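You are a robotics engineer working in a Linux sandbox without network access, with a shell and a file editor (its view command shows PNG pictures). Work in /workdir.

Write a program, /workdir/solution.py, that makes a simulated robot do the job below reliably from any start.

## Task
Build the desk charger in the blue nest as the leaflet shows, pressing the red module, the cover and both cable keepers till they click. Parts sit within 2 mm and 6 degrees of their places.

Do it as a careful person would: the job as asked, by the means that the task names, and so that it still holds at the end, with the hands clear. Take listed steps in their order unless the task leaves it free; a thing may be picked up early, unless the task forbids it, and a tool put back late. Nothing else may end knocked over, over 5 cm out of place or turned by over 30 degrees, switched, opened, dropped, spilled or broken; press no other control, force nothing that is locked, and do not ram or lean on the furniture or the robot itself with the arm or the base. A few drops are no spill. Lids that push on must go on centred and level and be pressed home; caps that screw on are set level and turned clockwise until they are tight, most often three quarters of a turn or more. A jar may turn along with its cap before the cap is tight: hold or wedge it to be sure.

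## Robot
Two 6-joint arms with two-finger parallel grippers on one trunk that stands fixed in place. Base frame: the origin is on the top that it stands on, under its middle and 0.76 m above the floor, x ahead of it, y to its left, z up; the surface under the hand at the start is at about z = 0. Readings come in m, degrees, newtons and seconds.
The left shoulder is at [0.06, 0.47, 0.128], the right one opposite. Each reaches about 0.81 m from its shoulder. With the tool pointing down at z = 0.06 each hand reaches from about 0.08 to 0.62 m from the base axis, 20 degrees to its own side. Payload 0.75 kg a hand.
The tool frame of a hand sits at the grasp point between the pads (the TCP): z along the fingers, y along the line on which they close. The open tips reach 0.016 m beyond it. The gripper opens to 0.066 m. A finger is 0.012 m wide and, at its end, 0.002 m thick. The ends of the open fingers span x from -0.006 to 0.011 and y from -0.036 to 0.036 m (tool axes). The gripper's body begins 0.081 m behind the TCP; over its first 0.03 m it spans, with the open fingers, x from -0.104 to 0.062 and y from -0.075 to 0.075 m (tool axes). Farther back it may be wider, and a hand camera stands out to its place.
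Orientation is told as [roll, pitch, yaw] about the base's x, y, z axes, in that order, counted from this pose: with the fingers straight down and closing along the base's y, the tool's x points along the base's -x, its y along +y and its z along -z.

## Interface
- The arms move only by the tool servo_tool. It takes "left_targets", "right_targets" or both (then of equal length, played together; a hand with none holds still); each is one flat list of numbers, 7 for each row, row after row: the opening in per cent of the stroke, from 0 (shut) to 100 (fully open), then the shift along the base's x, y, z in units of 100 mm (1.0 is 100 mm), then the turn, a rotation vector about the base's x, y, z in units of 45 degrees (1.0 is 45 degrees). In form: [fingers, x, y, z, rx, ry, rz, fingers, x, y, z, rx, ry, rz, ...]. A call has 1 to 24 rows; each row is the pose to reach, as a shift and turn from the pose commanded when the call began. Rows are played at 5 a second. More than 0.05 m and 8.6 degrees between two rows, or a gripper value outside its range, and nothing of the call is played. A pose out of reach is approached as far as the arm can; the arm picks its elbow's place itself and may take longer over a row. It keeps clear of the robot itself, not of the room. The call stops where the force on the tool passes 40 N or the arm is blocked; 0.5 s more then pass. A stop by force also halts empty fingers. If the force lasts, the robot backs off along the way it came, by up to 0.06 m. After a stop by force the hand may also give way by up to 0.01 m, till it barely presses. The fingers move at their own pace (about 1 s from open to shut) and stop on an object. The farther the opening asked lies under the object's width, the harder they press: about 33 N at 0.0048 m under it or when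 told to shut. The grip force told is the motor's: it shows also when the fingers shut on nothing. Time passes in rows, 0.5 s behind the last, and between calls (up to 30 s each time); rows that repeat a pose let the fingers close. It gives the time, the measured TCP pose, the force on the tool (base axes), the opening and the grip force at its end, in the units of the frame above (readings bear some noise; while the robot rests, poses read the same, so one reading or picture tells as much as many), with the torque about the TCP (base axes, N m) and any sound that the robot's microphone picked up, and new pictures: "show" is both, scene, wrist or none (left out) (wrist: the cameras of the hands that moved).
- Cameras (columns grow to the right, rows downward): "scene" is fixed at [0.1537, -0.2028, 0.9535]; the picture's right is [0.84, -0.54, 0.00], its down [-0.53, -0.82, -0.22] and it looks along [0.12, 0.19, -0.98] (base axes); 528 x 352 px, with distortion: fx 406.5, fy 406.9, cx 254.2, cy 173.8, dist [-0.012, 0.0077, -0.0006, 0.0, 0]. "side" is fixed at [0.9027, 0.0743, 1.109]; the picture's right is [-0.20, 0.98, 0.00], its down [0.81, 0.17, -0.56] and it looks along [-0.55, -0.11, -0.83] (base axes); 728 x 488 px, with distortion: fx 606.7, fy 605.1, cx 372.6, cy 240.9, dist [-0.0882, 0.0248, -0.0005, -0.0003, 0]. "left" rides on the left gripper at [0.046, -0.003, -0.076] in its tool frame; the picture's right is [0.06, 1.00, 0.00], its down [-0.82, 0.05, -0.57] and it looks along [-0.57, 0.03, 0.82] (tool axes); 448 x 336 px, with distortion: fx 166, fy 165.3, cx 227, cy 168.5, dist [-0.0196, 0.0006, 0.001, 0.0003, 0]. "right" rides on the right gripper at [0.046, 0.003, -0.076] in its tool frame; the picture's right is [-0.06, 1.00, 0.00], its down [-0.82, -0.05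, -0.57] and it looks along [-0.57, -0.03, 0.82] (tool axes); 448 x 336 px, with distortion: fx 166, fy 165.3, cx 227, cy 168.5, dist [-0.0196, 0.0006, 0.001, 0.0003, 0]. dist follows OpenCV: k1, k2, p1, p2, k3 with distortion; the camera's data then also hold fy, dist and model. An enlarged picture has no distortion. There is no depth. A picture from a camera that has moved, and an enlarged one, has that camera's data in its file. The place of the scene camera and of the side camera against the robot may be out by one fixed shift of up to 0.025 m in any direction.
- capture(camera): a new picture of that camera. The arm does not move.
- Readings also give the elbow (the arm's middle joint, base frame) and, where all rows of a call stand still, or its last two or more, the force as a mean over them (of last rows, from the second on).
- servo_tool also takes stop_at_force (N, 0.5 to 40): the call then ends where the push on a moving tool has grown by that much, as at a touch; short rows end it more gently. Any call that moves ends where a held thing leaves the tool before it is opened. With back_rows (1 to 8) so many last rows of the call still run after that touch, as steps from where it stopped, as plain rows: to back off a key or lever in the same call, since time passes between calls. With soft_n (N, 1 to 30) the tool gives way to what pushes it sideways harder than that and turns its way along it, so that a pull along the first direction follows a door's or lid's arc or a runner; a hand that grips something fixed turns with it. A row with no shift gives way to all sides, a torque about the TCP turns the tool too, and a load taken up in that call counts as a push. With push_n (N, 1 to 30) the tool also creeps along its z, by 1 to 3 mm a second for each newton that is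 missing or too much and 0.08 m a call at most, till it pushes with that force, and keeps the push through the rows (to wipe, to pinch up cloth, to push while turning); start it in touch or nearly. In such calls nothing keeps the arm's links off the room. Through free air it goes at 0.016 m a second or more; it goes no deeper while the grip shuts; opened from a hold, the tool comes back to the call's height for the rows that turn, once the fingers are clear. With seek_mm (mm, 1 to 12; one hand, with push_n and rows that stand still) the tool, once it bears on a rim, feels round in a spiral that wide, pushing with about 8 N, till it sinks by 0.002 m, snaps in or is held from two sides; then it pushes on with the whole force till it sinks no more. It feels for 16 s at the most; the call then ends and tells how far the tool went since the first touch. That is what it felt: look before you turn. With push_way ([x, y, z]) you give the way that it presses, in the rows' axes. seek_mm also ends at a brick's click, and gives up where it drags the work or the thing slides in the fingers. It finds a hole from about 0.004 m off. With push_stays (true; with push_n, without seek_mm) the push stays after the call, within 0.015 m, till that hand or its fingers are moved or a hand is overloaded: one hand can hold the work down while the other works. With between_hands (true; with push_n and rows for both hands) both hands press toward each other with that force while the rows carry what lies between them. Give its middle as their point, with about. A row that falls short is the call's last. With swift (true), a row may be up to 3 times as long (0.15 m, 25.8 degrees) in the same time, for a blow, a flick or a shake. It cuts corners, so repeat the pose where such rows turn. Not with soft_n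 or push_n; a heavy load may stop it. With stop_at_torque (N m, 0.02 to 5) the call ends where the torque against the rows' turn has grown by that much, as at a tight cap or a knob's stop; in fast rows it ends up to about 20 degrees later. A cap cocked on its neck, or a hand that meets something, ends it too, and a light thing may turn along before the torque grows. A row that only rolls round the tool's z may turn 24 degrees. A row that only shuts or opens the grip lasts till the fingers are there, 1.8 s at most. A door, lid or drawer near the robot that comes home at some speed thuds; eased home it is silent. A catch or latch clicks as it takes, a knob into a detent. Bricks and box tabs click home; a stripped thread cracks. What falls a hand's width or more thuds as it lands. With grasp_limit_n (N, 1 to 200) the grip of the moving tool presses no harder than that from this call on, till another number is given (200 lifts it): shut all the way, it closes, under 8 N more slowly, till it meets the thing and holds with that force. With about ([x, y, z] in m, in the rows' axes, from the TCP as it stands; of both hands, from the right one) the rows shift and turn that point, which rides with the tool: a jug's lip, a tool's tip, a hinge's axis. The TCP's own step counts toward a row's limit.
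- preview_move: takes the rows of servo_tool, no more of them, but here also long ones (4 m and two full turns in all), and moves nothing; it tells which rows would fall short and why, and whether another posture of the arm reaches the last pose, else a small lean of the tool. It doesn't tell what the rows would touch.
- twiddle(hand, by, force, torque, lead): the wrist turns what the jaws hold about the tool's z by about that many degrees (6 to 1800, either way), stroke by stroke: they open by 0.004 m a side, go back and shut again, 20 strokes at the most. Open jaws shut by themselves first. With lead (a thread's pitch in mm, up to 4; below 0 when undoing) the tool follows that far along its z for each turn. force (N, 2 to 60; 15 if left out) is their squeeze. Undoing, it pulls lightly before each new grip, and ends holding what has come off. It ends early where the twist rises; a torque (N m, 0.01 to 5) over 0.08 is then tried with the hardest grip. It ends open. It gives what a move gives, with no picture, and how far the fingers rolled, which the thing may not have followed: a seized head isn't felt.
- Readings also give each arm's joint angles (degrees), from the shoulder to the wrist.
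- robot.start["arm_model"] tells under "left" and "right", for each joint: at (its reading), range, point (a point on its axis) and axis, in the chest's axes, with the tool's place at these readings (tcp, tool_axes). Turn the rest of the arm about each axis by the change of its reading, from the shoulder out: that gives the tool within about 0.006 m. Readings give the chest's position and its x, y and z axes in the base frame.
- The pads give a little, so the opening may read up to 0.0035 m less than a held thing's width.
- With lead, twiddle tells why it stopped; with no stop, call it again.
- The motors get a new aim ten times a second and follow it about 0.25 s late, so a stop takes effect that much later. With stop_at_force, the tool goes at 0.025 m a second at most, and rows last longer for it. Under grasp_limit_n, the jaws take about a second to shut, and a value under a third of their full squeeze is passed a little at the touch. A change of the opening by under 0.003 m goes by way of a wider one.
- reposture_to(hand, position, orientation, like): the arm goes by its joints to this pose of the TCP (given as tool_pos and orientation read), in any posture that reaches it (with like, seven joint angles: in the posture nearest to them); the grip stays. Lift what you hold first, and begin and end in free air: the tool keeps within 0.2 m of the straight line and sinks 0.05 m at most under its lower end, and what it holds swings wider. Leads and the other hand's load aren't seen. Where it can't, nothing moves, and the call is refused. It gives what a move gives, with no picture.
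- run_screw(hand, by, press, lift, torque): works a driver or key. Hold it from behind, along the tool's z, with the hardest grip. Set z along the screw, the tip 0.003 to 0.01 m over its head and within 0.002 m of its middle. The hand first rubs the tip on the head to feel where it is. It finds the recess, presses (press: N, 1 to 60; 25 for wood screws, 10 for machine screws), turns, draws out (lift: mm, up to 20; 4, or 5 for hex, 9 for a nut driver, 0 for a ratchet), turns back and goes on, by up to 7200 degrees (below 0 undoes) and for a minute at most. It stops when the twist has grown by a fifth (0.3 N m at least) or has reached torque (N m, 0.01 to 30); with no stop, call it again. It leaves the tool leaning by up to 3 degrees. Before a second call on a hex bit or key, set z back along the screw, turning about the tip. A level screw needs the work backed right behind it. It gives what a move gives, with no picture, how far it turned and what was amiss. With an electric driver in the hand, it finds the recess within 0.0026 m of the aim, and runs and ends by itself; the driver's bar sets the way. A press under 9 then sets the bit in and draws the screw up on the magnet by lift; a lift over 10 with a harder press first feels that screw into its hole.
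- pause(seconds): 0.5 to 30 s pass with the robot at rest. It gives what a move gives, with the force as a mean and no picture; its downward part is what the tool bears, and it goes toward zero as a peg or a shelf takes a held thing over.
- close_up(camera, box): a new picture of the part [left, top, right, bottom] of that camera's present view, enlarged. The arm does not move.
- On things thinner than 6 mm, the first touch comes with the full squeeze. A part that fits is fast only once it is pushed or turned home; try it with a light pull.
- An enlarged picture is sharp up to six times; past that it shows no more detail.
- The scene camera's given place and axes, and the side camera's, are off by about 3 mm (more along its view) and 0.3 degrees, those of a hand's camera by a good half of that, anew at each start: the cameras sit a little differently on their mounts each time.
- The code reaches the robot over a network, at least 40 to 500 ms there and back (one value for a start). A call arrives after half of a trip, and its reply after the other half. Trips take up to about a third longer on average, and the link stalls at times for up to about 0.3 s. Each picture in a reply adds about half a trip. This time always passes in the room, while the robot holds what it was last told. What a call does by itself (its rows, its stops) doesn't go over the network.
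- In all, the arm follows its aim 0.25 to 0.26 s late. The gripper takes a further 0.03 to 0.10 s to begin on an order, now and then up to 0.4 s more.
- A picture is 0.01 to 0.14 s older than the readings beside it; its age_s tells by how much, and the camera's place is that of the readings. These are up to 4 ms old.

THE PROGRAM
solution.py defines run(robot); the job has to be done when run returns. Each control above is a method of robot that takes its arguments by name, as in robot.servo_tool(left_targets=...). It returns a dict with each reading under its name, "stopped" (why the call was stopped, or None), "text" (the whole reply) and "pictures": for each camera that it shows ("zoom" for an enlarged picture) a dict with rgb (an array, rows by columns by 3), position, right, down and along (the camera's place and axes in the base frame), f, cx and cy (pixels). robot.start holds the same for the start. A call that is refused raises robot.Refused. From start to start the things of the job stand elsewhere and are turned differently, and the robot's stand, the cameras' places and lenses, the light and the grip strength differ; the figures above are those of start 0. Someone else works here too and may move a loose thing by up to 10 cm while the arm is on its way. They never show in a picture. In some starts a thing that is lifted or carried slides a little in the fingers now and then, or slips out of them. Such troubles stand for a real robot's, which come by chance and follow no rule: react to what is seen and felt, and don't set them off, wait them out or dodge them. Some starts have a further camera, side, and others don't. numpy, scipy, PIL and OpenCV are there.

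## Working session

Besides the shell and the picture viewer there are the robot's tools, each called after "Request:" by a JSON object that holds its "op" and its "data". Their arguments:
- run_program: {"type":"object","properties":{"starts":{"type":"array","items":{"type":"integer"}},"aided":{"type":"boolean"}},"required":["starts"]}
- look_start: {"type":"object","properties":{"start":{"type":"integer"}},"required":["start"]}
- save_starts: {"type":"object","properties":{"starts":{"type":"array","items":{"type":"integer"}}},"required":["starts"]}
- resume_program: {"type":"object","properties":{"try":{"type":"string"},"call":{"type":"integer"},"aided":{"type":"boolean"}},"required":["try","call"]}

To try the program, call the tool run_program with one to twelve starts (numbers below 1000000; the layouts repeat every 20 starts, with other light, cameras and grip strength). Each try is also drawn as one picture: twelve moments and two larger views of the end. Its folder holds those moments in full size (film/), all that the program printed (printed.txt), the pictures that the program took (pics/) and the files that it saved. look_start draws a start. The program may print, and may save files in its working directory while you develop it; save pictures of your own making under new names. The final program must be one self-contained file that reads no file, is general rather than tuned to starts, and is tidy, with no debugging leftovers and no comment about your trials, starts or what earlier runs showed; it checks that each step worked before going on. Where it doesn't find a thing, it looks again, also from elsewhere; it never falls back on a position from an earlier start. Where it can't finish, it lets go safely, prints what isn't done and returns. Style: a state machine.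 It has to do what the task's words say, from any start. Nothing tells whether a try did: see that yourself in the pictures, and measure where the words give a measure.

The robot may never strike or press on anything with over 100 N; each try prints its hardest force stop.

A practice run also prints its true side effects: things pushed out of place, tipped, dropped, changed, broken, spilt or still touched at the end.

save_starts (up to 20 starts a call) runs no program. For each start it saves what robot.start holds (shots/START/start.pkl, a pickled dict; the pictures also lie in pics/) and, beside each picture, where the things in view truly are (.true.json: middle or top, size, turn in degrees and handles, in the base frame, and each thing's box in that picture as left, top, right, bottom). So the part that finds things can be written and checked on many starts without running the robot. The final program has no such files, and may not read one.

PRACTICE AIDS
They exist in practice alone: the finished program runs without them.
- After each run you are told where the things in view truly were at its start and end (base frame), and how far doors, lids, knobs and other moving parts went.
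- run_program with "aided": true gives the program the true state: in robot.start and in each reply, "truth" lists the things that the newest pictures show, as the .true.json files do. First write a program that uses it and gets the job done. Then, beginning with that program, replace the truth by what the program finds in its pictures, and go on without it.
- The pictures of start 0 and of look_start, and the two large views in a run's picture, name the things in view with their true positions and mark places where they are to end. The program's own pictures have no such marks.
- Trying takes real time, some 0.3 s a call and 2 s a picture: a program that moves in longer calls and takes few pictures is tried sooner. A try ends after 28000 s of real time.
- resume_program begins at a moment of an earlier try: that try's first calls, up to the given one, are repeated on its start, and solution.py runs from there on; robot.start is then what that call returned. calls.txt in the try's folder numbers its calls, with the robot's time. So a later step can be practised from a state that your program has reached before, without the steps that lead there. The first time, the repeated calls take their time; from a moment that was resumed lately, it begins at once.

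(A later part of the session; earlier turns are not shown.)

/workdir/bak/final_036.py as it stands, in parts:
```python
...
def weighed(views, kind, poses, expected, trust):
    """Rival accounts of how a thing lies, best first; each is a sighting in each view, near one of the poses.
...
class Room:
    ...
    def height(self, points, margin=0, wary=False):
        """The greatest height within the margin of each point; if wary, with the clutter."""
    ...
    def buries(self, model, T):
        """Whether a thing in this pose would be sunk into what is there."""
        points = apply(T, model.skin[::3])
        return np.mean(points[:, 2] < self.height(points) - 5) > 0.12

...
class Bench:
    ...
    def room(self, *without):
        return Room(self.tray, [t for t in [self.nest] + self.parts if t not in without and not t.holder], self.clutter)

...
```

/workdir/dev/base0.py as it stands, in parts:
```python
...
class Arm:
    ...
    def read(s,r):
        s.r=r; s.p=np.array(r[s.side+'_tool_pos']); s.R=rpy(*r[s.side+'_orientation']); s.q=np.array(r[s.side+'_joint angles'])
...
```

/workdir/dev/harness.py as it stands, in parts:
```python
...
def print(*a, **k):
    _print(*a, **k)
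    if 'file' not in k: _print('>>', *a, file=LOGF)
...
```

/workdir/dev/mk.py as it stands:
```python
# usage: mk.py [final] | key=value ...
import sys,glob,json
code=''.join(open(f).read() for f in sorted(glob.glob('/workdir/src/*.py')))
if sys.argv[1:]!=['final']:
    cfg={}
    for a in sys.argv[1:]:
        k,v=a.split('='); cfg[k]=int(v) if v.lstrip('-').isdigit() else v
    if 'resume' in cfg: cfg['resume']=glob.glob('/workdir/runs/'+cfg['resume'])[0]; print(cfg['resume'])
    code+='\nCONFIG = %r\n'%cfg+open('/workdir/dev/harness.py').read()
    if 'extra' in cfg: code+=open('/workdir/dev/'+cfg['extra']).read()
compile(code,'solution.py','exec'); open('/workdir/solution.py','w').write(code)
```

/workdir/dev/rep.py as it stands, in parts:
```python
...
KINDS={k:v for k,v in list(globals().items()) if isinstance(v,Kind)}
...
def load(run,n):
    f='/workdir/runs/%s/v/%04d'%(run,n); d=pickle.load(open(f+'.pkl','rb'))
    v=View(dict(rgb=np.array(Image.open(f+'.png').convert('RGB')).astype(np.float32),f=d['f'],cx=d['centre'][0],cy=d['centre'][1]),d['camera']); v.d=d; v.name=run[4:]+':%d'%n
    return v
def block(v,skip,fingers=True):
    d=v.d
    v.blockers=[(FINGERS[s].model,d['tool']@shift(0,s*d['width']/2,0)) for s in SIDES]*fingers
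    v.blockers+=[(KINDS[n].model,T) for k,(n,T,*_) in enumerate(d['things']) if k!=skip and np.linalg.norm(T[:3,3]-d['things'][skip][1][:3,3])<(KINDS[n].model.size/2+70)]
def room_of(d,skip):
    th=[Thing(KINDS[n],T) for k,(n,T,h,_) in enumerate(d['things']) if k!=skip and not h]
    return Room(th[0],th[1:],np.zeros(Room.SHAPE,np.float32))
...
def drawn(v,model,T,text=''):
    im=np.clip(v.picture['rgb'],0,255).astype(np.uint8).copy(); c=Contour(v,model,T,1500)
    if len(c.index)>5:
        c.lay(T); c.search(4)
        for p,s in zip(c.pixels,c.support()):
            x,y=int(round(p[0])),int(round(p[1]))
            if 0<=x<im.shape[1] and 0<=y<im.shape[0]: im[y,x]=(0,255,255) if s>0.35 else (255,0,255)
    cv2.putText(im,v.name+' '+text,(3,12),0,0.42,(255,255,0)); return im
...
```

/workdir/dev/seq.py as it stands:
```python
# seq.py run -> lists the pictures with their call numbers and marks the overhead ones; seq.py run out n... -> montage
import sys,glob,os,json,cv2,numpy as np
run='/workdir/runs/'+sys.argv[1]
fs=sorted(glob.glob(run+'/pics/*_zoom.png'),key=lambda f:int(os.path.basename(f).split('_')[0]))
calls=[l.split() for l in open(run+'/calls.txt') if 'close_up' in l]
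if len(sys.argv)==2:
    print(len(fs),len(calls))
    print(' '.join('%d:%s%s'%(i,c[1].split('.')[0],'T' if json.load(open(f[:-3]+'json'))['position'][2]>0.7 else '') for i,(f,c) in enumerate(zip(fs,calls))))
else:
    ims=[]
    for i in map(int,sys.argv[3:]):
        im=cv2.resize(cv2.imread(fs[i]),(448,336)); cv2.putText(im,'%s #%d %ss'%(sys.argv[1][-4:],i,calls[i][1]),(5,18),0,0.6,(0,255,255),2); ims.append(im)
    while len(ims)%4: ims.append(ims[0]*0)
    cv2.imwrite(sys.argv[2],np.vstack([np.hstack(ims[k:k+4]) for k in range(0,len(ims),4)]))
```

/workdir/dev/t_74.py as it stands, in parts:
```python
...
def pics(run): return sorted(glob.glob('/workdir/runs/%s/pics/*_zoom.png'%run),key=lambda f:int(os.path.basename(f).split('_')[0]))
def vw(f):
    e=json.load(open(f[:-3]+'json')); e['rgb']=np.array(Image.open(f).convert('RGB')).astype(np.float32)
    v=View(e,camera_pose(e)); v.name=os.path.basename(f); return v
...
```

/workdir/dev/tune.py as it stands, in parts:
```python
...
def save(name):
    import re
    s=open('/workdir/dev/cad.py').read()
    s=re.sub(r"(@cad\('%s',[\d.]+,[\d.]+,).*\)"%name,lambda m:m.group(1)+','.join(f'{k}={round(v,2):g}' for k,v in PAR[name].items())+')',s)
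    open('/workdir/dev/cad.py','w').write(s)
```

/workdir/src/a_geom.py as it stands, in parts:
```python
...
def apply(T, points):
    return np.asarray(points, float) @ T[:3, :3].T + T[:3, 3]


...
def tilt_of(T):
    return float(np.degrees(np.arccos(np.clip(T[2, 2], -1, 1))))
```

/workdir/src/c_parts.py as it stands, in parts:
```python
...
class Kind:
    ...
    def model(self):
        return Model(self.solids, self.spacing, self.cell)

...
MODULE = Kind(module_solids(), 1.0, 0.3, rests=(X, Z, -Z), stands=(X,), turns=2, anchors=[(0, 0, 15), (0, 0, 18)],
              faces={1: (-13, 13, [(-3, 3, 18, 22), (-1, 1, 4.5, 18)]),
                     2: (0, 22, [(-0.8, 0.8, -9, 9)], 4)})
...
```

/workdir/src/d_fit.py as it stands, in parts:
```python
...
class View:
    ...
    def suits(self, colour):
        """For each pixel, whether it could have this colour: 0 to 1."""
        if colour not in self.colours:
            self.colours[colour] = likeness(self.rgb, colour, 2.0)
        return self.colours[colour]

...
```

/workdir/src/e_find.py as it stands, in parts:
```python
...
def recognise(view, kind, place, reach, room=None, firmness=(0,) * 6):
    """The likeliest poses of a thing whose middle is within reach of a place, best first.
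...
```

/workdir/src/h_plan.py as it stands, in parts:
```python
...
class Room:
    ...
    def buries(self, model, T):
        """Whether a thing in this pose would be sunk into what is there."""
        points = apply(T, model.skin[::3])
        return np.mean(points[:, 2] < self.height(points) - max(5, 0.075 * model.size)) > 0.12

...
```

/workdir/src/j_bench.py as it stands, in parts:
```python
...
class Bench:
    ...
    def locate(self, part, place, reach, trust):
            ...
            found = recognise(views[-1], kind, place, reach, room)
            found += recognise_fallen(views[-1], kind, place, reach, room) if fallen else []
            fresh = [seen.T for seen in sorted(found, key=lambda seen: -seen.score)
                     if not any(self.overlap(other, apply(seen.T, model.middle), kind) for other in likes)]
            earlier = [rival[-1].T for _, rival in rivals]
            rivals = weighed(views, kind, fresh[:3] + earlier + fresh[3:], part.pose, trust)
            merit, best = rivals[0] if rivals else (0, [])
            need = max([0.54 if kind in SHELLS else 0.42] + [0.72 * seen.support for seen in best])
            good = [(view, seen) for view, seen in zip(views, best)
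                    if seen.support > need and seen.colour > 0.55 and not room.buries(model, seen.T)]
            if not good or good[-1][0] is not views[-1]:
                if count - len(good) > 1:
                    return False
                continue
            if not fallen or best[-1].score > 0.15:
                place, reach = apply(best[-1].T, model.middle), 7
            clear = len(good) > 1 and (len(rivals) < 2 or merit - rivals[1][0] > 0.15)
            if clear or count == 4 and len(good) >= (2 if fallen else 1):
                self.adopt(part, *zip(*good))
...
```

View /workdir/dev/look_searches.png

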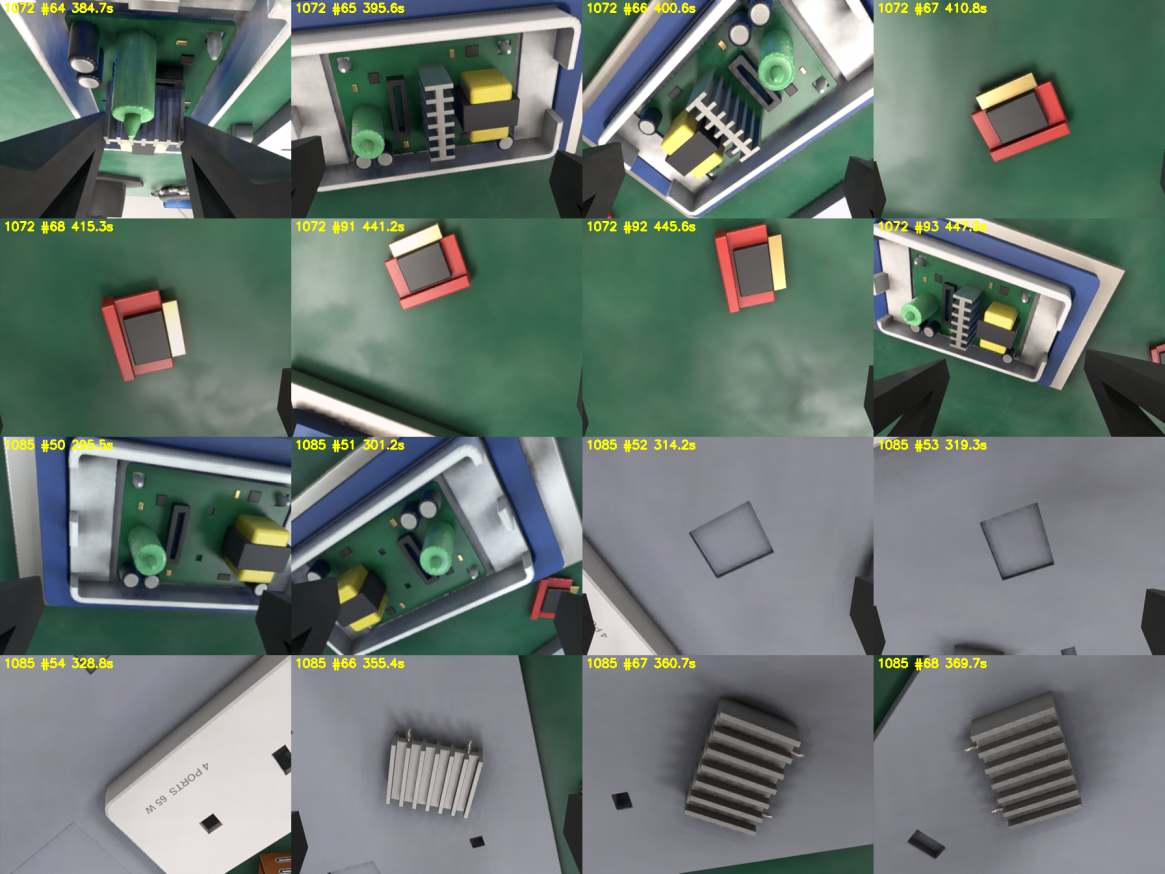

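View /workdir/dev/look_ends041.png

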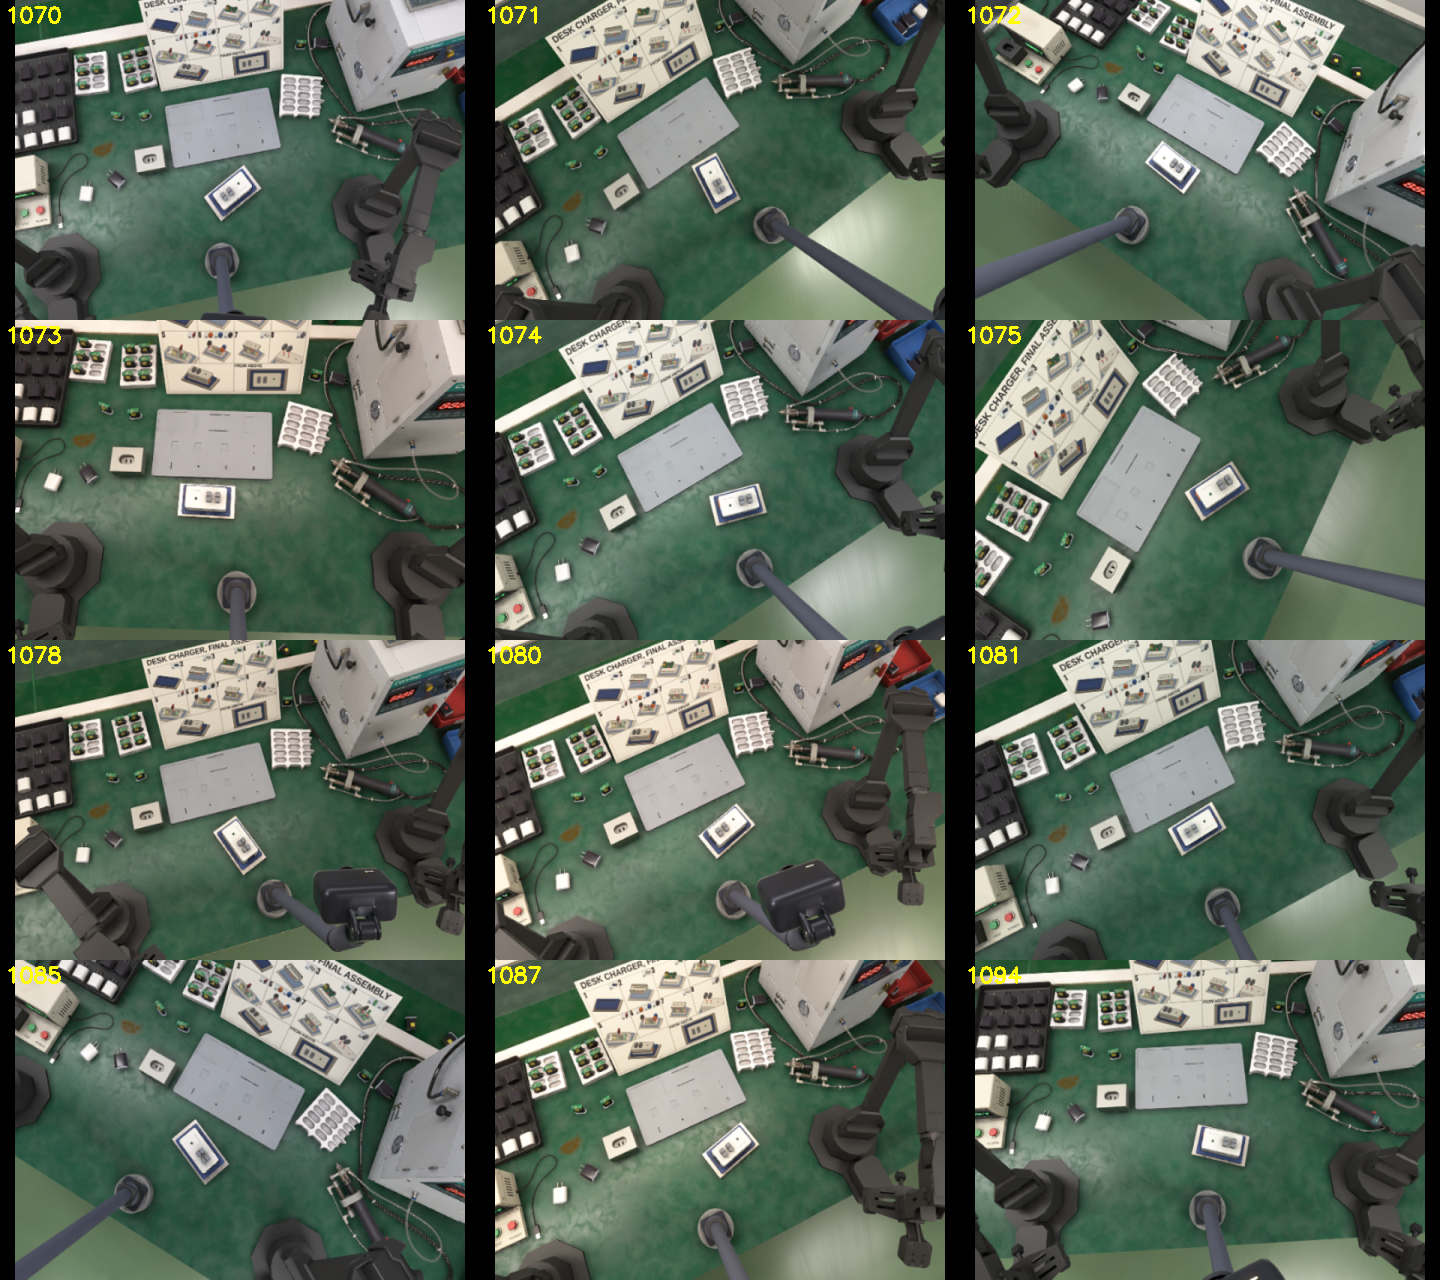

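```bash
cd /workdir && export OMP_NUM_THREADS=1 OPENBLAS_NUM_THREADS=1; python dev/seq.py 041_start1072 | tr ' ' '\n' | sed -n '66,125p' | tr '\n' ' '; echo; for d in runs/039_* runs/040_*; do r=$(basename $d); echo -n "$r: "; python dev/seq.py $r | tail -1 | tr ' ' '\n' | awk -F: '{t=($2~/T/); if(t&&!p) printf "#%s/%s ",$1,$2; p=t}'; echo; done; grep -c " search t=" runs/03[34569]_*/log.txt | grep -v ":0"; cat > dev/t_72.py <<'EOF'
exec(open('/workdir/dev/t_74.py').read().split("fs=pics(")[0])
fs=pics('041_start1072'); ims=[]
for i in (67,68,91,92)+tuple(range(97,108)):
    v=vw(fs[i]); m=cv2.morphologyEx((v.suits('red')>0.8).astype(np.uint8),cv2.MORPH_OPEN,np.ones((3,3)))>0
    if m.sum()<1500 or len(ims)==8: continue
    yy,xx=np.nonzero(m)
    ray=v.camera[:3,:3]@np.r_[(np.array([xx.mean(),yy.mean()])-v.centre)/v.f,1]; p=v.camera[:3,3]+ray*(3-v.camera[2,3])/ray[2]
    print(i,'place',p)
    f=recognise(v,MODULE,p,14,None)
    for s in f[:3]: print('    sup %.2f col %.2f score %.2f tilt %.0f'%(s.support,s.colour,s.score,tilt_of(s.T)),apply(s.T,MODULE.model.middle))
    ims.append(drawn(v,MODULE.model,f[0].T,str(i)))
while len(ims)<8: ims.append(ims[0]*0)
ims=[cv2.resize(i,(448,336)) for i in ims]
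Image.fromarray(np.vstack([np.hstack(ims[:4]),np.hstack(ims[4:])])).save('/workdir/dev/look_72fit.png')
EOF
timeout 120 python dev/t_72.py; sed -n 135,150p src/e_find.py; sed -n 234,286p src/j_bench.py; sed -n 338,360p src/j_bench.py; sed -n 425,444p src/j_bench.py; cat dev/t_loc.py
```

```text
63:369 64:384 65:395 66:400 67:410 68:415 69:423T 70:423T 71:423T 72:424T 73:424T 74:424T 75:424T 76:424T 77:424T 78:424T 79:424T 80:431T 81:431T 82:431T 83:431T 84:431T 85:431T 86:431T 87:432T 88:432T 89:432T 90:432T 91:441 92:445 93:447 94:453 95:458 96:465 97:473 98:473 99:473 100:473 101:483 102:487 103:497 104:506 105:518 106:542 107:546 108:552 109:563 110:571 111:573 112:591 113:594 114:596 115:601 116:607 117:616 118:619 119:621 120:630 121:638 122:642 
039_start1046: #0/14T 
039_start1047: #0/14T #44/254T #150/917T 
039_start1048: #0/16T 
039_start1049: #0/15T 
039_start1050: #0/13T #86/533T #112/581T 
039_start1051: #0/14T 
039_start1052: #0/13T 
039_start1053: #0/14T #65/422T 
039_start1054: #0/15T #70/538T 
039_start1055: #0/13T 
039_start1060: #0/14T #116/849T #133/882T 
039_start1061: #0/13T #69/409T #92/523T 
040_start1056: #0/15T 
040_start1057: #0/14T #121/837T 
040_start1058: #0/13T #61/351T 
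040_start1059: #0/13T 
040_start1062: #0/15T 
040_start1063: #0/15T 
040_start1064: #0/13T 
040_start1065: #0/15T 
040_start1066: #0/14T 
040_start1067: #0/15T #101/803T #122/886T 
040_start1068: #0/13T 
040_start1069: #0/15T 
runs/033_start1006/log.txt:1
runs/033_start1009/log.txt:1
runs/033_start1011/log.txt:1
runs/034_start1013/log.txt:1
runs/034_start1014/log.txt:2
runs/034_start1017/log.txt:1
runs/035_start1021/log.txt:1
runs/035_start1024/log.txt:1
runs/039_start1047/log.txt:10
runs/039_start1050/log.txt:5
runs/039_start1053/log.txt:1
runs/039_start1061/log.txt:1
67 place [ 196.26 -144.68    3.  ]
    sup 0.63 col 0.88 score 0.46 tilt 92 [ 198.76 -144.63   -2.66]
    sup 0.35 col 0.74 score -0.05 tilt 17 [ 196.47 -139.01   -9.75]
    sup 0.37 col 0.52 score -0.17 tilt 152 [ 198.09 -144.33    0.89]
68 place [ 199.49 -140.43    3.  ]
    sup 0.69 col 0.91 score 0.55 tilt 91 [ 194.71 -147.6    -6.87]
    sup 0.42 col 0.54 score -0.12 tilt 92 [ 196.56 -146.56   -3.16]
    sup 0.33 col 0.56 score -0.19 tilt 111 [ 199.63 -147.84   -0.31]
91 place [ 193.72 -144.15    3.  ]
    sup 0.69 col 0.86 score 0.52 tilt 92 [ 197.48 -143.51   -5.91]
    sup 0.38 col 0.49 score -0.20 tilt 97 [ 197.25 -143.35   -5.53]
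    sup 0.31 col 0.53 score -0.22 tilt 98 [ 197.03 -146.78   -4.06]
92 place [ 197.97 -141.15    3.  ]
    sup 0.76 col 0.89 score 0.61 tilt 89 [ 195.33 -147.68   -6.45]
    sup 0.32 col 0.57 score -0.19 tilt 104 [ 196.1  -149.17  -11.55]
    sup 0.35 col 0.49 score -0.23 tilt 90 [ 195.33 -146.82   -5.27]
101 place [ 194.82 -145.14    3.  ]
    sup 0.62 col 0.80 score 0.37 tilt 92 [ 198.67 -144.48   -3.73]
    sup 0.27 col 0.49 score -0.30 tilt 99 [ 198.15 -152.84   12.44]
    sup 0.30 col 0.45 score -0.32 tilt 94 [ 198.33 -144.76   -2.29]
102 place [ 199.64 -140.73    3.  ]
    sup 0.71 col 0.92 score 0.58 tilt 90 [ 195.07 -147.69   -6.45]
    sup 0.45 col 0.54 score -0.09 tilt 91 [ 197.09 -146.65   -2.38]
    sup 0.31 col 0.56 score -0.21 tilt 108 [ 200.11 -147.94    0.34]
103 place [ 197.34 -142.2     3.  ]
    sup 0.70 col 0.98 score 0.59 tilt 87 [ 200.2  -146.86   -3.49]
    sup 0.37 col 0.95 score 0.07 tilt 11 [ 195.03 -141.96  -13.35]
    sup 0.40 col 0.57 score -0.12 tilt 82 [ 200.1 -146.6   -2. ]
104 place [ 202.17 -147.17    3.  ]
    sup 0.47 col 0.83 score 0.19 tilt 94 [ 205.   -147.8    16.55]
    sup 0.49 col 0.96 score 0.18 tilt 3 [ 196.59 -143.22    9.97]
    sup 0.41 col 0.76 score 0.04 tilt 86 [ 205.07 -149.18    5.91]
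            if rank < 4 and not any(firmness):
                fits.append(fit(model, anneal(model, T, view, doubt, rank), [view], widths[-3:], (T, hold), 300))
            yield Sighting(view, model, max(fits, key=lambda found: found[1])[0])

    level = [kind.resting(R, place, floor) for R in lying_ways(kind, 10) for floor in floors]
    found = list(fitted(matched(level, reach, 8)))
    if len(floors) > 1 and max([0] + [s.support for s in found]) < 0.68:
        flat = distinct(kind, matcher.ranked(model, level[::len(floors)], reach * scale), 4)
        leaning = [kind.resting(rot(rot(Z * way) @ X * lean) @ T[:3, :3], apply(T, model.middle), min(floors))
                   for T in flat for way in range(0, 360, 45) for lean in (17, 34)]
        found += fitted(matched(leaning, 0.25 * model.size, 5))
    found.sort(key=lambda s: -s.score)
    kept = distinct(kind, [s.T for s in found], 5)
    return [s for s in found if any(s.T is T for T in kept)]


    def calibrate(self):
        """Learns the working arm's errors from views of the nest, the tray and its own fingers."""
        arm, tray, views = self.arm, self.tray, []
        self.find_nest()
        for finger in arm.fingers():
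            views = views or [self.picture(apply(arm.pose, (0, 0, -4)), 76)]
            self.track(views[0], finger, need=0.3)
        for _ in range(3):
            views.append(self.view_of(self.nest.middle, 175, 175, views[1:]))
            if not self.track(views[-1], self.nest, need=0.35):
                self.find_nest()
        view = self.view_of(tray.middle, 270, 400)
        self.shade(view, tray)
        T, support, info = self.belief.sight(view, arm.camera, tray, sliding(4, 1))
        if support > 0.5:
            self.belief.relate(tray, arm.camera, T, tempered(info, TRAY.model, T, view.camera[:3, 3]))
        self.balance(view)
        arm.calibrated = True

    def find_nest(self, view=None, reach=125):
        """Finds the nest, by default with the hand's camera, and with it what is fitted in it."""
        nest, belief = self.nest, self.belief
        view = view or self.view_of(nest.middle, 250, 330)
        self.shade(view, nest)
        others = [blocker for blocker in view.blockers if blocker[0] not in [part.kind.model for part in self.work()]]

        def judged(T):
            motion = T @ inv(nest.pose)
            view.blockers = others + [(part.kind.model, motion @ part.pose) for part in self.fitted.values()]
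            T, _, info = fit(NEST.model, T, [view], (4, 2.5, 1.6, 1.0), (T, np.diag(1 / spread(5, 2) ** 2)))
            return Sighting(view, NEST.model, T), info

        view.blockers = others
        firmness = (0, 0, 1, 99, 99, 0) if view.source in self.overheads else (0,) * 6
        poses = [s.T for s in recognise(view, NEST, nest.middle, reach, None, firmness)[:3]] + [nest.pose]
        best, info = max((judged(twin_near(NEST, T, nest.pose)) for T in poses), key=lambda rival: rival[0].score)
        if best.support < 0.4 or best.colour < 0.6:
            raise Trouble('the nest is not where it was')
        info = tempered(info, NEST.model, best.T, view.camera[:3, 3])
        if not self.arm.calibrated or belief.surprise(nest, view.source, best.T, info) > 4.5:
            moved = best.T @ inv(nest.pose)
            for thing in self.work():
                thing.local = moved @ thing.local
            belief.loosen(self.work(), spread(30, 10))
            self.shake_work()
        belief.relate(nest, view.source, best.T, info)
        self.ground(nest, (40, 15))

    def shake_work(self, play=0.3):
        """Allows that the fitted parts have moved within their play."""
        for first in range(1, min(len(self.work()), 3)):
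            self.belief.loosen(self.work()[first:], sliding(play, play))

        self.ground(fixture, (60, 15))

    def overview(self, number):
        """A top view: first from each fixed camera, then from a hand over each part of the table; at last None."""
        if number < len(self.overheads):
            for arm in self.arms:
                self.park(arm)
            view = self.overheads[number].panorama(self.robot, WORK_AREA, 1.5)
            self.track(view, self.tray, need=0.3)
            return self.balance(view)
        for x, y in list(itertools.product((480, 350, 220), (-180, 0, 180)))[number - len(self.overheads):]:
            place = np.array([x, self.tray.middle[1] + y, 0])
            self.use(self.nearest_arm(place))
            view = self.view_of(place, 270, 280)
            return top_view([view.picture], view.source, place + box(120, 130, (0,), None).points, 1.5)
        return None

    def lose(self, part):
        """Counts a part as missing."""
        self.parts.remove(part)
        self.missing.append(part)

    def refute(self, part):
        self.belief.assume(part, camera, T, spread(1.5, 4))
        self.missing.remove(part)
        self.parts.append(part)

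    def offers(self, view, kind, strange):
        """Scores, with kind and pose, for where a missing part may be among the strange pixels of a top view."""
        size, room, offers, sure = kind.model.size, self.room(), [], []
        for place in likely_places(view, kind, 7, strange if size < 60 else None):
            self.shade(view, Thing(kind, shift(*(place - kind.model.middle))))
            doubts = sum(other is kind and np.linalg.norm((spot - place)[:2]) < 20 for other, spot in self.refuted)
            for seen in recognise(view.crop(place, size + 40), kind, place, 10, room, (0, 0, 1, 0.2, 0.2, 0))[:2]:
                inner, near, far = (silhouette(view, apply(seen.T, kind.model.hull), margin) for margin in (-1, 2, 8))
                if seen.support > 0.3 and seen.colour > 0.5 and abs(place[1] - self.tray.middle[1]) < BENCH_HALF_WIDTH:
                    alone = (strange[inner].mean() if size < 60 else 0.5) - 1.5 * strange[far & ~near].mean()
                    offers.append((seen.score + 0.4 * alone - 0.25 * doubts, kind, seen.T))
                    if offers[-1][0] > 0.65 and all(np.linalg.norm(seen.T[:3, 3] - spot) > size for spot in sure):
                        sure.append(seen.T[:3, 3])
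            if len(sure) >= sum(part.kind is kind for part in self.missing):
                break
        return offers
exec(open('/workdir/dev/rep.py').read())
ims=[]
def swing(m,T,mm,deg):
    A=lever(T[:3,3]-apply(T,m.middle)); return A@np.diag(spread(mm,deg)**2)@A.T
for run,name,ns,mid in locates(sys.argv[2] if len(sys.argv)>2 else '0[12]*'):
    if name not in sys.argv[1].split(',') or not ns or (run=='022_start1' and ns[0]>350) or (run=='022_start5' and ns[0]>330): continue
    K=KINDS[name]; m=K.model; views=[]; rivals=[]; t0=time.time(); txt=''
    for n in ns:
        v=load(run,n)
        ks=[k for k,t in enumerate(v.d['things']) if t[0]==name]
        if not ks: break
        k=min(ks,key=lambda k:np.linalg.norm(apply(v.d['things'][k][1],m.middle)-mid))
        block(v,k); place=apply(v.d['things'][k][1],m.middle); views.append(v)
        F=recognise(v,K,place,14,room_of(v.d,k))
        fresh=[s.T for s in F]
        rivals=weighed(views,K,fresh[:3]+[r[-1].T for _,r in rivals]+fresh[3:],np.eye(4),0)
        best=rivals[0][1]; T=best[-1].T
        txt+=' | s%s d%.2f az%.0f'%(','.join('%.2f'%s.support for s in best),rivals[0][0]-(rivals[1][0] if len(rivals)>1 else -9),np.degrees(np.arctan2(T[1,2],T[0,2])) if tilt_of(T)>45 and tilt_of(T)<135 else yaw_of(T))
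        if len(views)==2: break
    if not views: continue
    t=truth_of(v,name,mid)
    print(v.name,name[:4],t and (t['yaw'],t['tilt']),'t%.0f'%tilt_of(T),t and (apply(T,m.middle)-np.array(t['centre'])*1000).round(0),txt,'%.1fs'%(time.time()-t0))
    ims.append(drawn(v,m,T))
sheet(ims[:20],5,'/tmp/m.png')
```

View /workdir/dev/look_72fit.png

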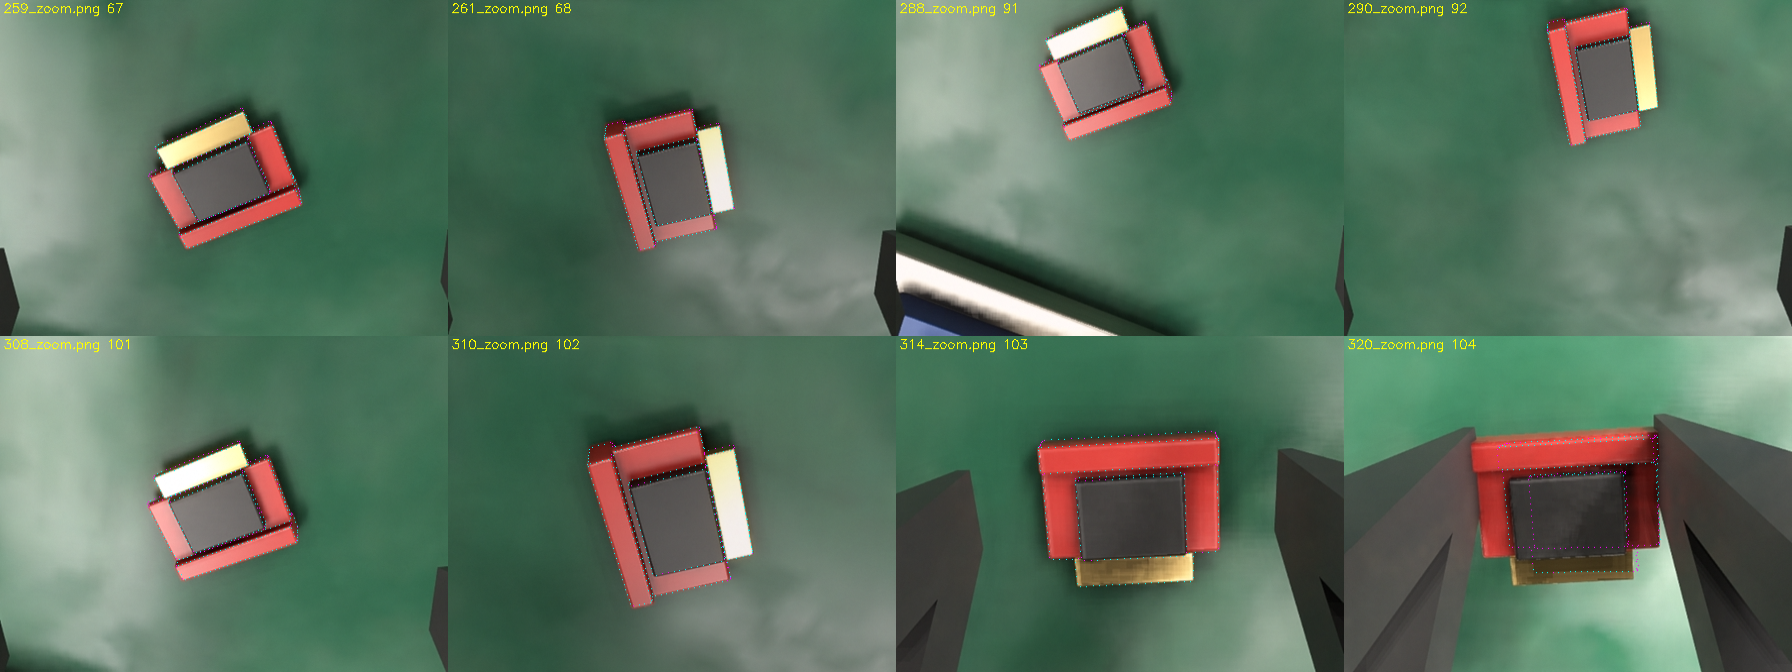

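```bash
cd /workdir && export OMP_NUM_THREADS=1 OPENBLAS_NUM_THREADS=1; grep -n "buries" -A3 bak/final_036.py | head -30; for s in 1047 1050; do grep -E "STATE.*(find|search|choose)|lose|enter|adopt" runs/039_start$s/log.txt | awk '/search/{f=1} {a[NR]=$0} /search/{for(i=NR-2;i<=NR+3;i++)k[i]=1} END{for(i=1;i<=NR;i++) if(k[i]) print a[i]}' | cut -c1-140; echo; done
cat > dev/t_rej.py <<'EOF'
# replays every refused locate of the logged runs
exec(open('/workdir/dev/rep.py').read())
ims=[]
for d in sorted(glob.glob('/workdir/runs/03[34569]_*')):
    run=os.path.basename(d)
    if not os.path.exists(d+'/log.txt'): continue
    first=lost=None
    for line in open(d+'/log.txt'):
        w=line.split()
        if line.startswith('STATE'):
            if first is not None and lost:
                name,mid=lost; K=KINDS[name]; m=K.model
                for n in [n for n in range(first+1,int(w[1])+1) if os.path.exists(d+'/v/%04d.pkl'%n)][-2:]:
                    v=load(run,n); ks=[k for k,t in enumerate(v.d['things']) if t[0]==name]
                    k=min(ks,key=lambda k:np.linalg.norm(apply(v.d['things'][k][1],m.middle)-mid))
                    block(v,k); place=apply(v.d['things'][k][1],m.middle); room=room_of(v.d,k)
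                    if np.linalg.norm((place-v.d['things'][1][1][:3,3])[:2])<50: continue
                    F=recognise(v,K,place,14,room); R=weighed([v],K,[s.T for s in F],np.eye(4),0)
                    if not R: print(v.name,name,'nothing'); ims.append(drawn(v,m,v.d['things'][k][1],'none')); continue
                    s=R[0][1][0]; p=apply(s.T,m.skin[::3]); depth=np.percentile(room.height(p)-p[:,2],88)
                    print(v.name,name,'sup %.2f col %.2f score %.2f depth %.1f'%(s.support,s.colour,s.score,depth),'BURIED' if room.buries(m,s.T) else '',apply(s.T,m.middle),flush=True)
                    ims.append(drawn(v,m,s.T,name))
            first,lost=(int(w[1]) if 'find' in w else None),None
        elif w[:1]==['lose'] and first is not None:
            lost=w[1],np.array([float(x) for x in re.search(r'\[(.*?)\]',line).group(1).split()])
ims=[cv2.resize(i,(280,210)) for i in ims]
while len(ims)%6: ims.append(ims[0]*0)
Image.fromarray(np.vstack([np.hstack(ims[k:k+6]) for k in range(0,len(ims),6)])).save('/workdir/dev/look_rej.png')
EOF
timeout 170 python dev/t_rej.py
```

```text
931:    return [seen for seen in found if seen.score > 0.05 and not room.buries(model, seen.T)]
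932-
933-
934-def weighed(views, kind, poses, expected, trust):
--
1541:    def buries(self, model, T):
1542-        """Whether a thing in this pose would be sunk into what is there."""
1543-        points = apply(T, model.skin[::3])
1544-        return np.mean(points[:, 2] < self.height(points) - 5) > 0.12
--
1551:        return over.min() < 6 and np.mean(over[lowest] < 11) > 0.3 and not self.buries(model, T)
1552-
1553-    def fence(self, points):
1554-        """How far points are from the pole, from the leaflet behind the tray and from the feeder to its right."""
--
2064:                    if seen.support > need and seen.colour > 0.55 and not room.buries(model, seen.T)]
2065-            if not good or good[-1][0] is not views[-1]:
2066-                if count - len(good) > 1:
2067-                    return False
STATE 93 main board choose t=199 real=461
STATE 119 light guide find t=246 real=543
STATE 119 light guide search t=246 real=543
   enter KEEPER [ 458. -179.   25.] yaw -174 tilt 90
STATE 133 light guide find t=254 real=584
STATE 133 light guide search t=254 real=584
STATE 145 light guide find t=254 real=628
STATE 145 light guide search t=254 real=628
   enter GUIDE [ 185. -163.   32.] yaw 0 tilt 0
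STATE 145 light guide find t=254 real=628
   lose GUIDE [ 185. -163.   32.]
STATE 149 light guide search t=300 real=658
   enter GUIDE [166. -96.  32.] yaw 0 tilt 0
STATE 149 light guide find t=300 real=658
   lose GUIDE [166. -96.  32.]
STATE 153 light guide search t=310 real=676
   enter GUIDE [173.  36.  16.] yaw -2 tilt 1
   enter ORANGE_PORT [342. -76.  22.] yaw -70 tilt 1
   enter BLUE_PORT [ 341. -142.   22.] yaw -165 tilt 179
STATE 447 first cable keeper find t=900 real=1652
   lose KEEPER [444. -18.  21.]
STATE 451 first cable keeper search t=908 real=1663
   lose KEEPER [ 458. -181.   26.]
STATE 465 first cable keeper find t=917 real=1689
STATE 465 first cable keeper search t=917 real=1689
STATE 477 first cable keeper find t=917 real=1713
STATE 477 first cable keeper search t=917 real=1713
   enter KEEPER [ 184. -164.   24.] yaw 0 tilt 0
STATE 477 first cable keeper find t=917 real=1713
   lose KEEPER [ 184. -164.   24.]
STATE 485 first cable keeper search t=966 real=1764
   enter KEEPER [166. -97.  24.] yaw 0 tilt 0
STATE 485 first cable keeper find t=966 real=1764
   lose KEEPER [166. -97.  24.]
STATE 492 first cable keeper search t=993 real=1802
   enter KEEPER [270.  97.   8.] yaw 34 tilt 1
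   enter KEEPER [ 467. -181.   21.] yaw 93 tilt 1
STATE 500 first cable keeper find t=1002 real=1823

STATE 269 orange port block find t=510 real=965
   lose ORANGE_PORT [229.  88.  10.]
STATE 275 orange port block search t=525 real=986
STATE 288 orange port block find t=534 real=1008
STATE 288 orange port block search t=534 real=1008
STATE 299 orange port block find t=534 real=1023
STATE 299 orange port block search t=534 real=1023
   enter ORANGE_PORT [204. -98.  26.] yaw 0 tilt 0
STATE 299 orange port block find t=534 real=1023
   lose ORANGE_PORT [204. -98.  26.]
STATE 303 orange port block search t=554 real=1046
   enter ORANGE_PORT [172. -36.  26.] yaw 0 tilt 0
STATE 303 orange port block find t=554 real=1046
   lose ORANGE_PORT [172. -36.  26.]
STATE 308 orange port block search t=572 real=1073
   enter ORANGE_PORT [225. 173.  11.] yaw -68 tilt 1
STATE 316 orange port block find t=582 real=1096
   adopt 0320 ORANGE_PORT [225.65 173.97  10.52] yaw -70.0 tilt 0.2 sup [0.75 0.8 ] z [11.53 10.9 ]

start1006:385 KEEPER sup 0.28 col 1.00 score 0.12 depth -21.2  [381.09  64.42  40.13]
start1006:387 KEEPER sup 0.28 col 1.00 score 0.13 depth -2.1  [386.26  52.67  20.98]
start1009:437 KEEPER sup 0.02 col 0.26 score -0.73 depth -1.2  [257.01 324.6    8.11]
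start1009:439 KEEPER sup 0.01 col 0.82 score -0.27 depth 2.3  [219.15 316.26   2.9 ]
start1011:209 MODULE sup 0.01 col 0.30 score -0.73 depth -1.2  [205.56 267.84  11.56]
start1011:211 MODULE sup 0.01 col 0.20 score -0.82 depth -0.9  [211.72 263.15  11.09]
start1013:190 MODULE sup 0.67 col 0.91 score 0.52 depth 1.1  [263.48 223.22   1.74]
start1013:193 MODULE sup 0.61 col 0.97 score 0.48 depth 5.1 BURIED [259.35 220.75  -2.2 ]
start1014:211 MODULE sup 0.32 col 0.59 score -0.17 depth 1.7  [346.97 217.47   1.21]
start1014:213 MODULE sup 0.30 col 0.54 score -0.23 depth 3.6  [347.9  216.35   0.01]
start1014:286 INLET sup 0.45 col 0.76 score 0.03 depth 20.8 BURIED [384.06 149.72   2.71]
start1014:288 INLET sup 0.43 col 0.82 score 0.05 depth 6.0 BURIED [374.56 148.01  15.88]
start1017:154 COOLER sup 0.06 col 1.00 score -0.19 depth -6.8  [ 261.79 -119.7    14.04]
start1017:156 COOLER sup 0.04 col 0.82 score -0.35 depth -1.9  [ 250.27 -154.19    8.55]
start1021:147 COOLER sup 0.21 col 0.90 score -0.17 depth 9.5 BURIED [ 289.85 -189.66    9.49]
start1021:149 COOLER sup 0.03 col 0.91 score -0.35 depth -5.6  [ 258.8  -201.34   12.78]
start1024:257 INLET sup 0.24 col 0.50 score -0.30 depth -8.8  [496.87 305.48  18.87]
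start1024:259 INLET sup 0.28 col 0.54 score -0.25 depth -2.8  [484.82 307.15  15.4 ]
start1047:449 KEEPER sup 0.28 col 0.60 score -0.20 depth -0.4  [433.08  -8.53  18.43]
start1047:451 KEEPER sup 0.26 col 0.80 score -0.08 depth -4.2  [432.84 -14.84  22.04]
start1047:492 KEEPER sup 0.19 col 0.53 score -0.23 depth -11.7  [146.14 -46.44  17.54]
start1050:273 ORANGE_PORT sup 0.02 col 0.00 score -0.80 depth -0.1  [246.48  91.09  10.36]
start1050:275 ORANGE_PORT sup 0.01 col 0.00 score -0.85 depth 0.6  [223.85  75.86   9.78]
start1053:198 MODULE sup 0.68 col 0.91 score 0.54 depth 1.1  [263.51 222.54   1.7 ]
start1053:201 MODULE sup 0.60 col 0.97 score 0.48 depth 5.6 BURIED [259.17 220.58  -2.77]
start1061:209 MODULE sup 0.01 col 0.15 score -0.79 depth -0.9  [275.55 142.44   7.6 ]
start1061:211 MODULE sup 0.00 col 0.00 score -0.83 depth -4.3  [243.46 131.87  10.84]
```

View /workdir/dev/look_rej.png

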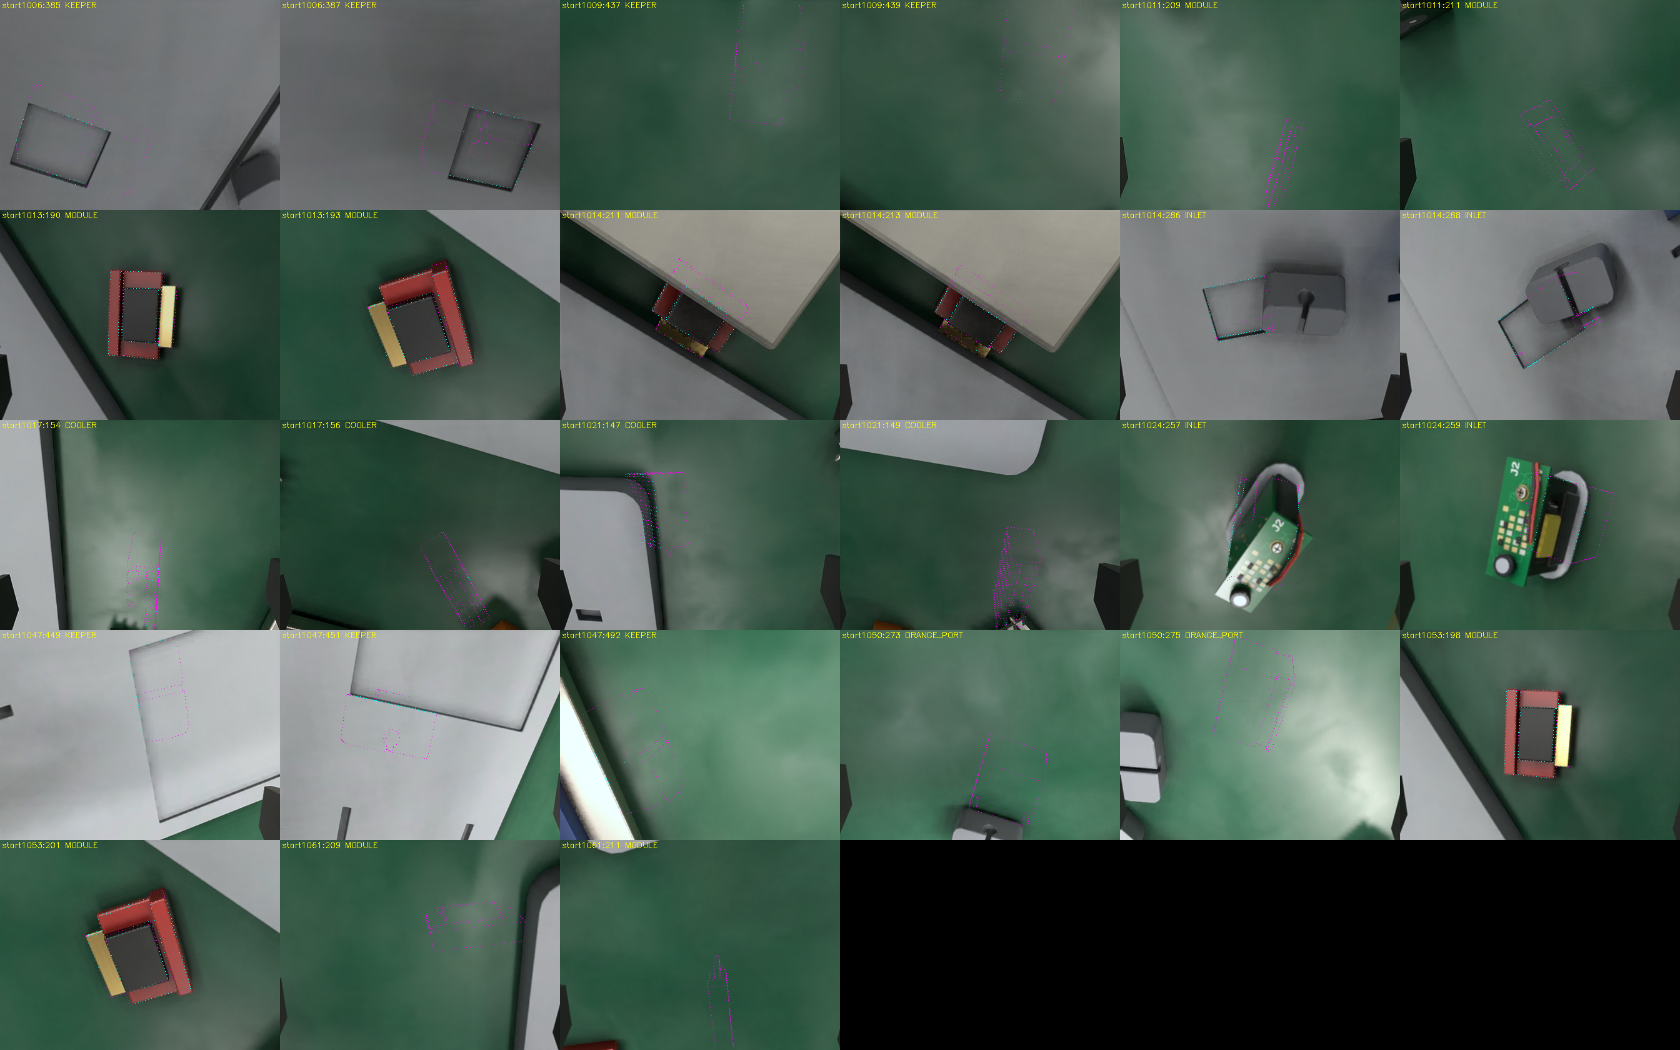

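```bash
cd /workdir && export OMP_NUM_THREADS=1 OPENBLAS_NUM_THREADS=1 && python - <<'EOF'
def sub(f,a,b):
    s=open(f).read(); assert s.count(a)==1,(f,a); open(f,'w').write(s.replace(a,b))
sub('src/h_plan.py','''    def buries(self, model, T):
        """Whether a thing in this pose would be sunk into what is there."""''','''    def buries(self, model, T, depth=5):
        """Whether a thing in this pose would be sunk into what is there, by the depth at least."""''')
sub('src/h_plan.py','max(5, 0.075 * model.size)','max(depth, 0.075 * model.size)')
sub('src/j_bench.py','''            good = [(view, seen) for view, seen in zip(views, best)
                    if seen.support > need and seen.colour > 0.55 and not room.buries(model, seen.T)]
''','''            # One view tells distance poorly, so a plain sighting in the open may seem to lie deeper.
            good = [(view, seen) for view, seen in zip(views, best) if seen.support > need and seen.colour > 0.55
                    and not room.buries(model, seen.T, 10 if seen.score > 0.35 and not fallen else 5)]
''')
EOF
sed -e "s/room.buries(m,s.T)/room.buries(m,s.T,10 if s.score>0.35 else 5)/" -e "s#03\[34569\]_\*#03[49]_start10[15][34]#" -e "s/look_rej/look_rej2/" dev/t_rej.py > dev/t_rej2.py; (timeout 60 python dev/t_rej2.py &  python dev/lint.py; python dev/mk.py limit=6000; timeout 60 python dev/fake.py 7 2>&1 | tail -2; wait); python dev/mk.py final; cp solution.py bak/final_042.py; diff solution.py bak/final_041.py
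```

```text
never read: ['__call__', '_']
no doc: ['nest_solids', 'cooler_solids', 'module_solids', 'keeper_solids', 'block_kind', 'fitted', 'sighted', '__call__', 'cheapest', 'judged', 'penalties']
lines 2768 >120: 0 >125: 0 >130: 0 max 120
  File "<string>", line 2595, in insert
Trouble: it has shifted in the fingers
start1013:190 MODULE sup 0.67 col 0.91 score 0.52 depth 1.1  [263.48 223.22   1.74]
start1013:193 MODULE sup 0.61 col 0.97 score 0.48 depth 5.1  [259.35 220.75  -2.2 ]
start1014:211 MODULE sup 0.32 col 0.59 score -0.17 depth 1.7  [346.97 217.47   1.21]
start1014:213 MODULE sup 0.30 col 0.54 score -0.23 depth 3.6  [347.9  216.35   0.01]
start1014:286 INLET sup 0.45 col 0.76 score 0.03 depth 20.8 BURIED [384.06 149.72   2.71]
start1014:288 INLET sup 0.43 col 0.82 score 0.05 depth 6.0 BURIED [374.56 148.01  15.88]
start1053:198 MODULE sup 0.68 col 0.91 score 0.54 depth 1.1  [263.51 222.54   1.7 ]
start1053:201 MODULE sup 0.60 col 0.97 score 0.48 depth 5.6  [259.17 220.58  -2.77]
1547,1548c1547,1548
<     def buries(self, model, T, depth=5):
<         """Whether a thing in this pose would be sunk into what is there, by the depth at least."""
---
>     def buries(self, model, T):
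>         """Whether a thing in this pose would be sunk into what is there."""
1550c1550
<         return np.mean(points[:, 2] < self.height(points) - max(depth, 0.075 * model.size)) > 0.12
---
>         return np.mean(points[:, 2] < self.height(points) - max(5, 0.075 * model.size)) > 0.12
2073,2075c2073,2074
<             # One view tells distance poorly, so a plain sighting in the open may seem to lie deeper.
<             good = [(view, seen) for view, seen in zip(views, best) if seen.support > need and seen.colour > 0.55
<                     and not room.buries(model, seen.T, 10 if seen.score > 0.35 and not fallen else 5)]
---
>             good = [(view, seen) for view, seen in zip(views, best)
>                     if seen.support > need and seen.colour > 0.55 and not room.buries(model, seen.T)]
```

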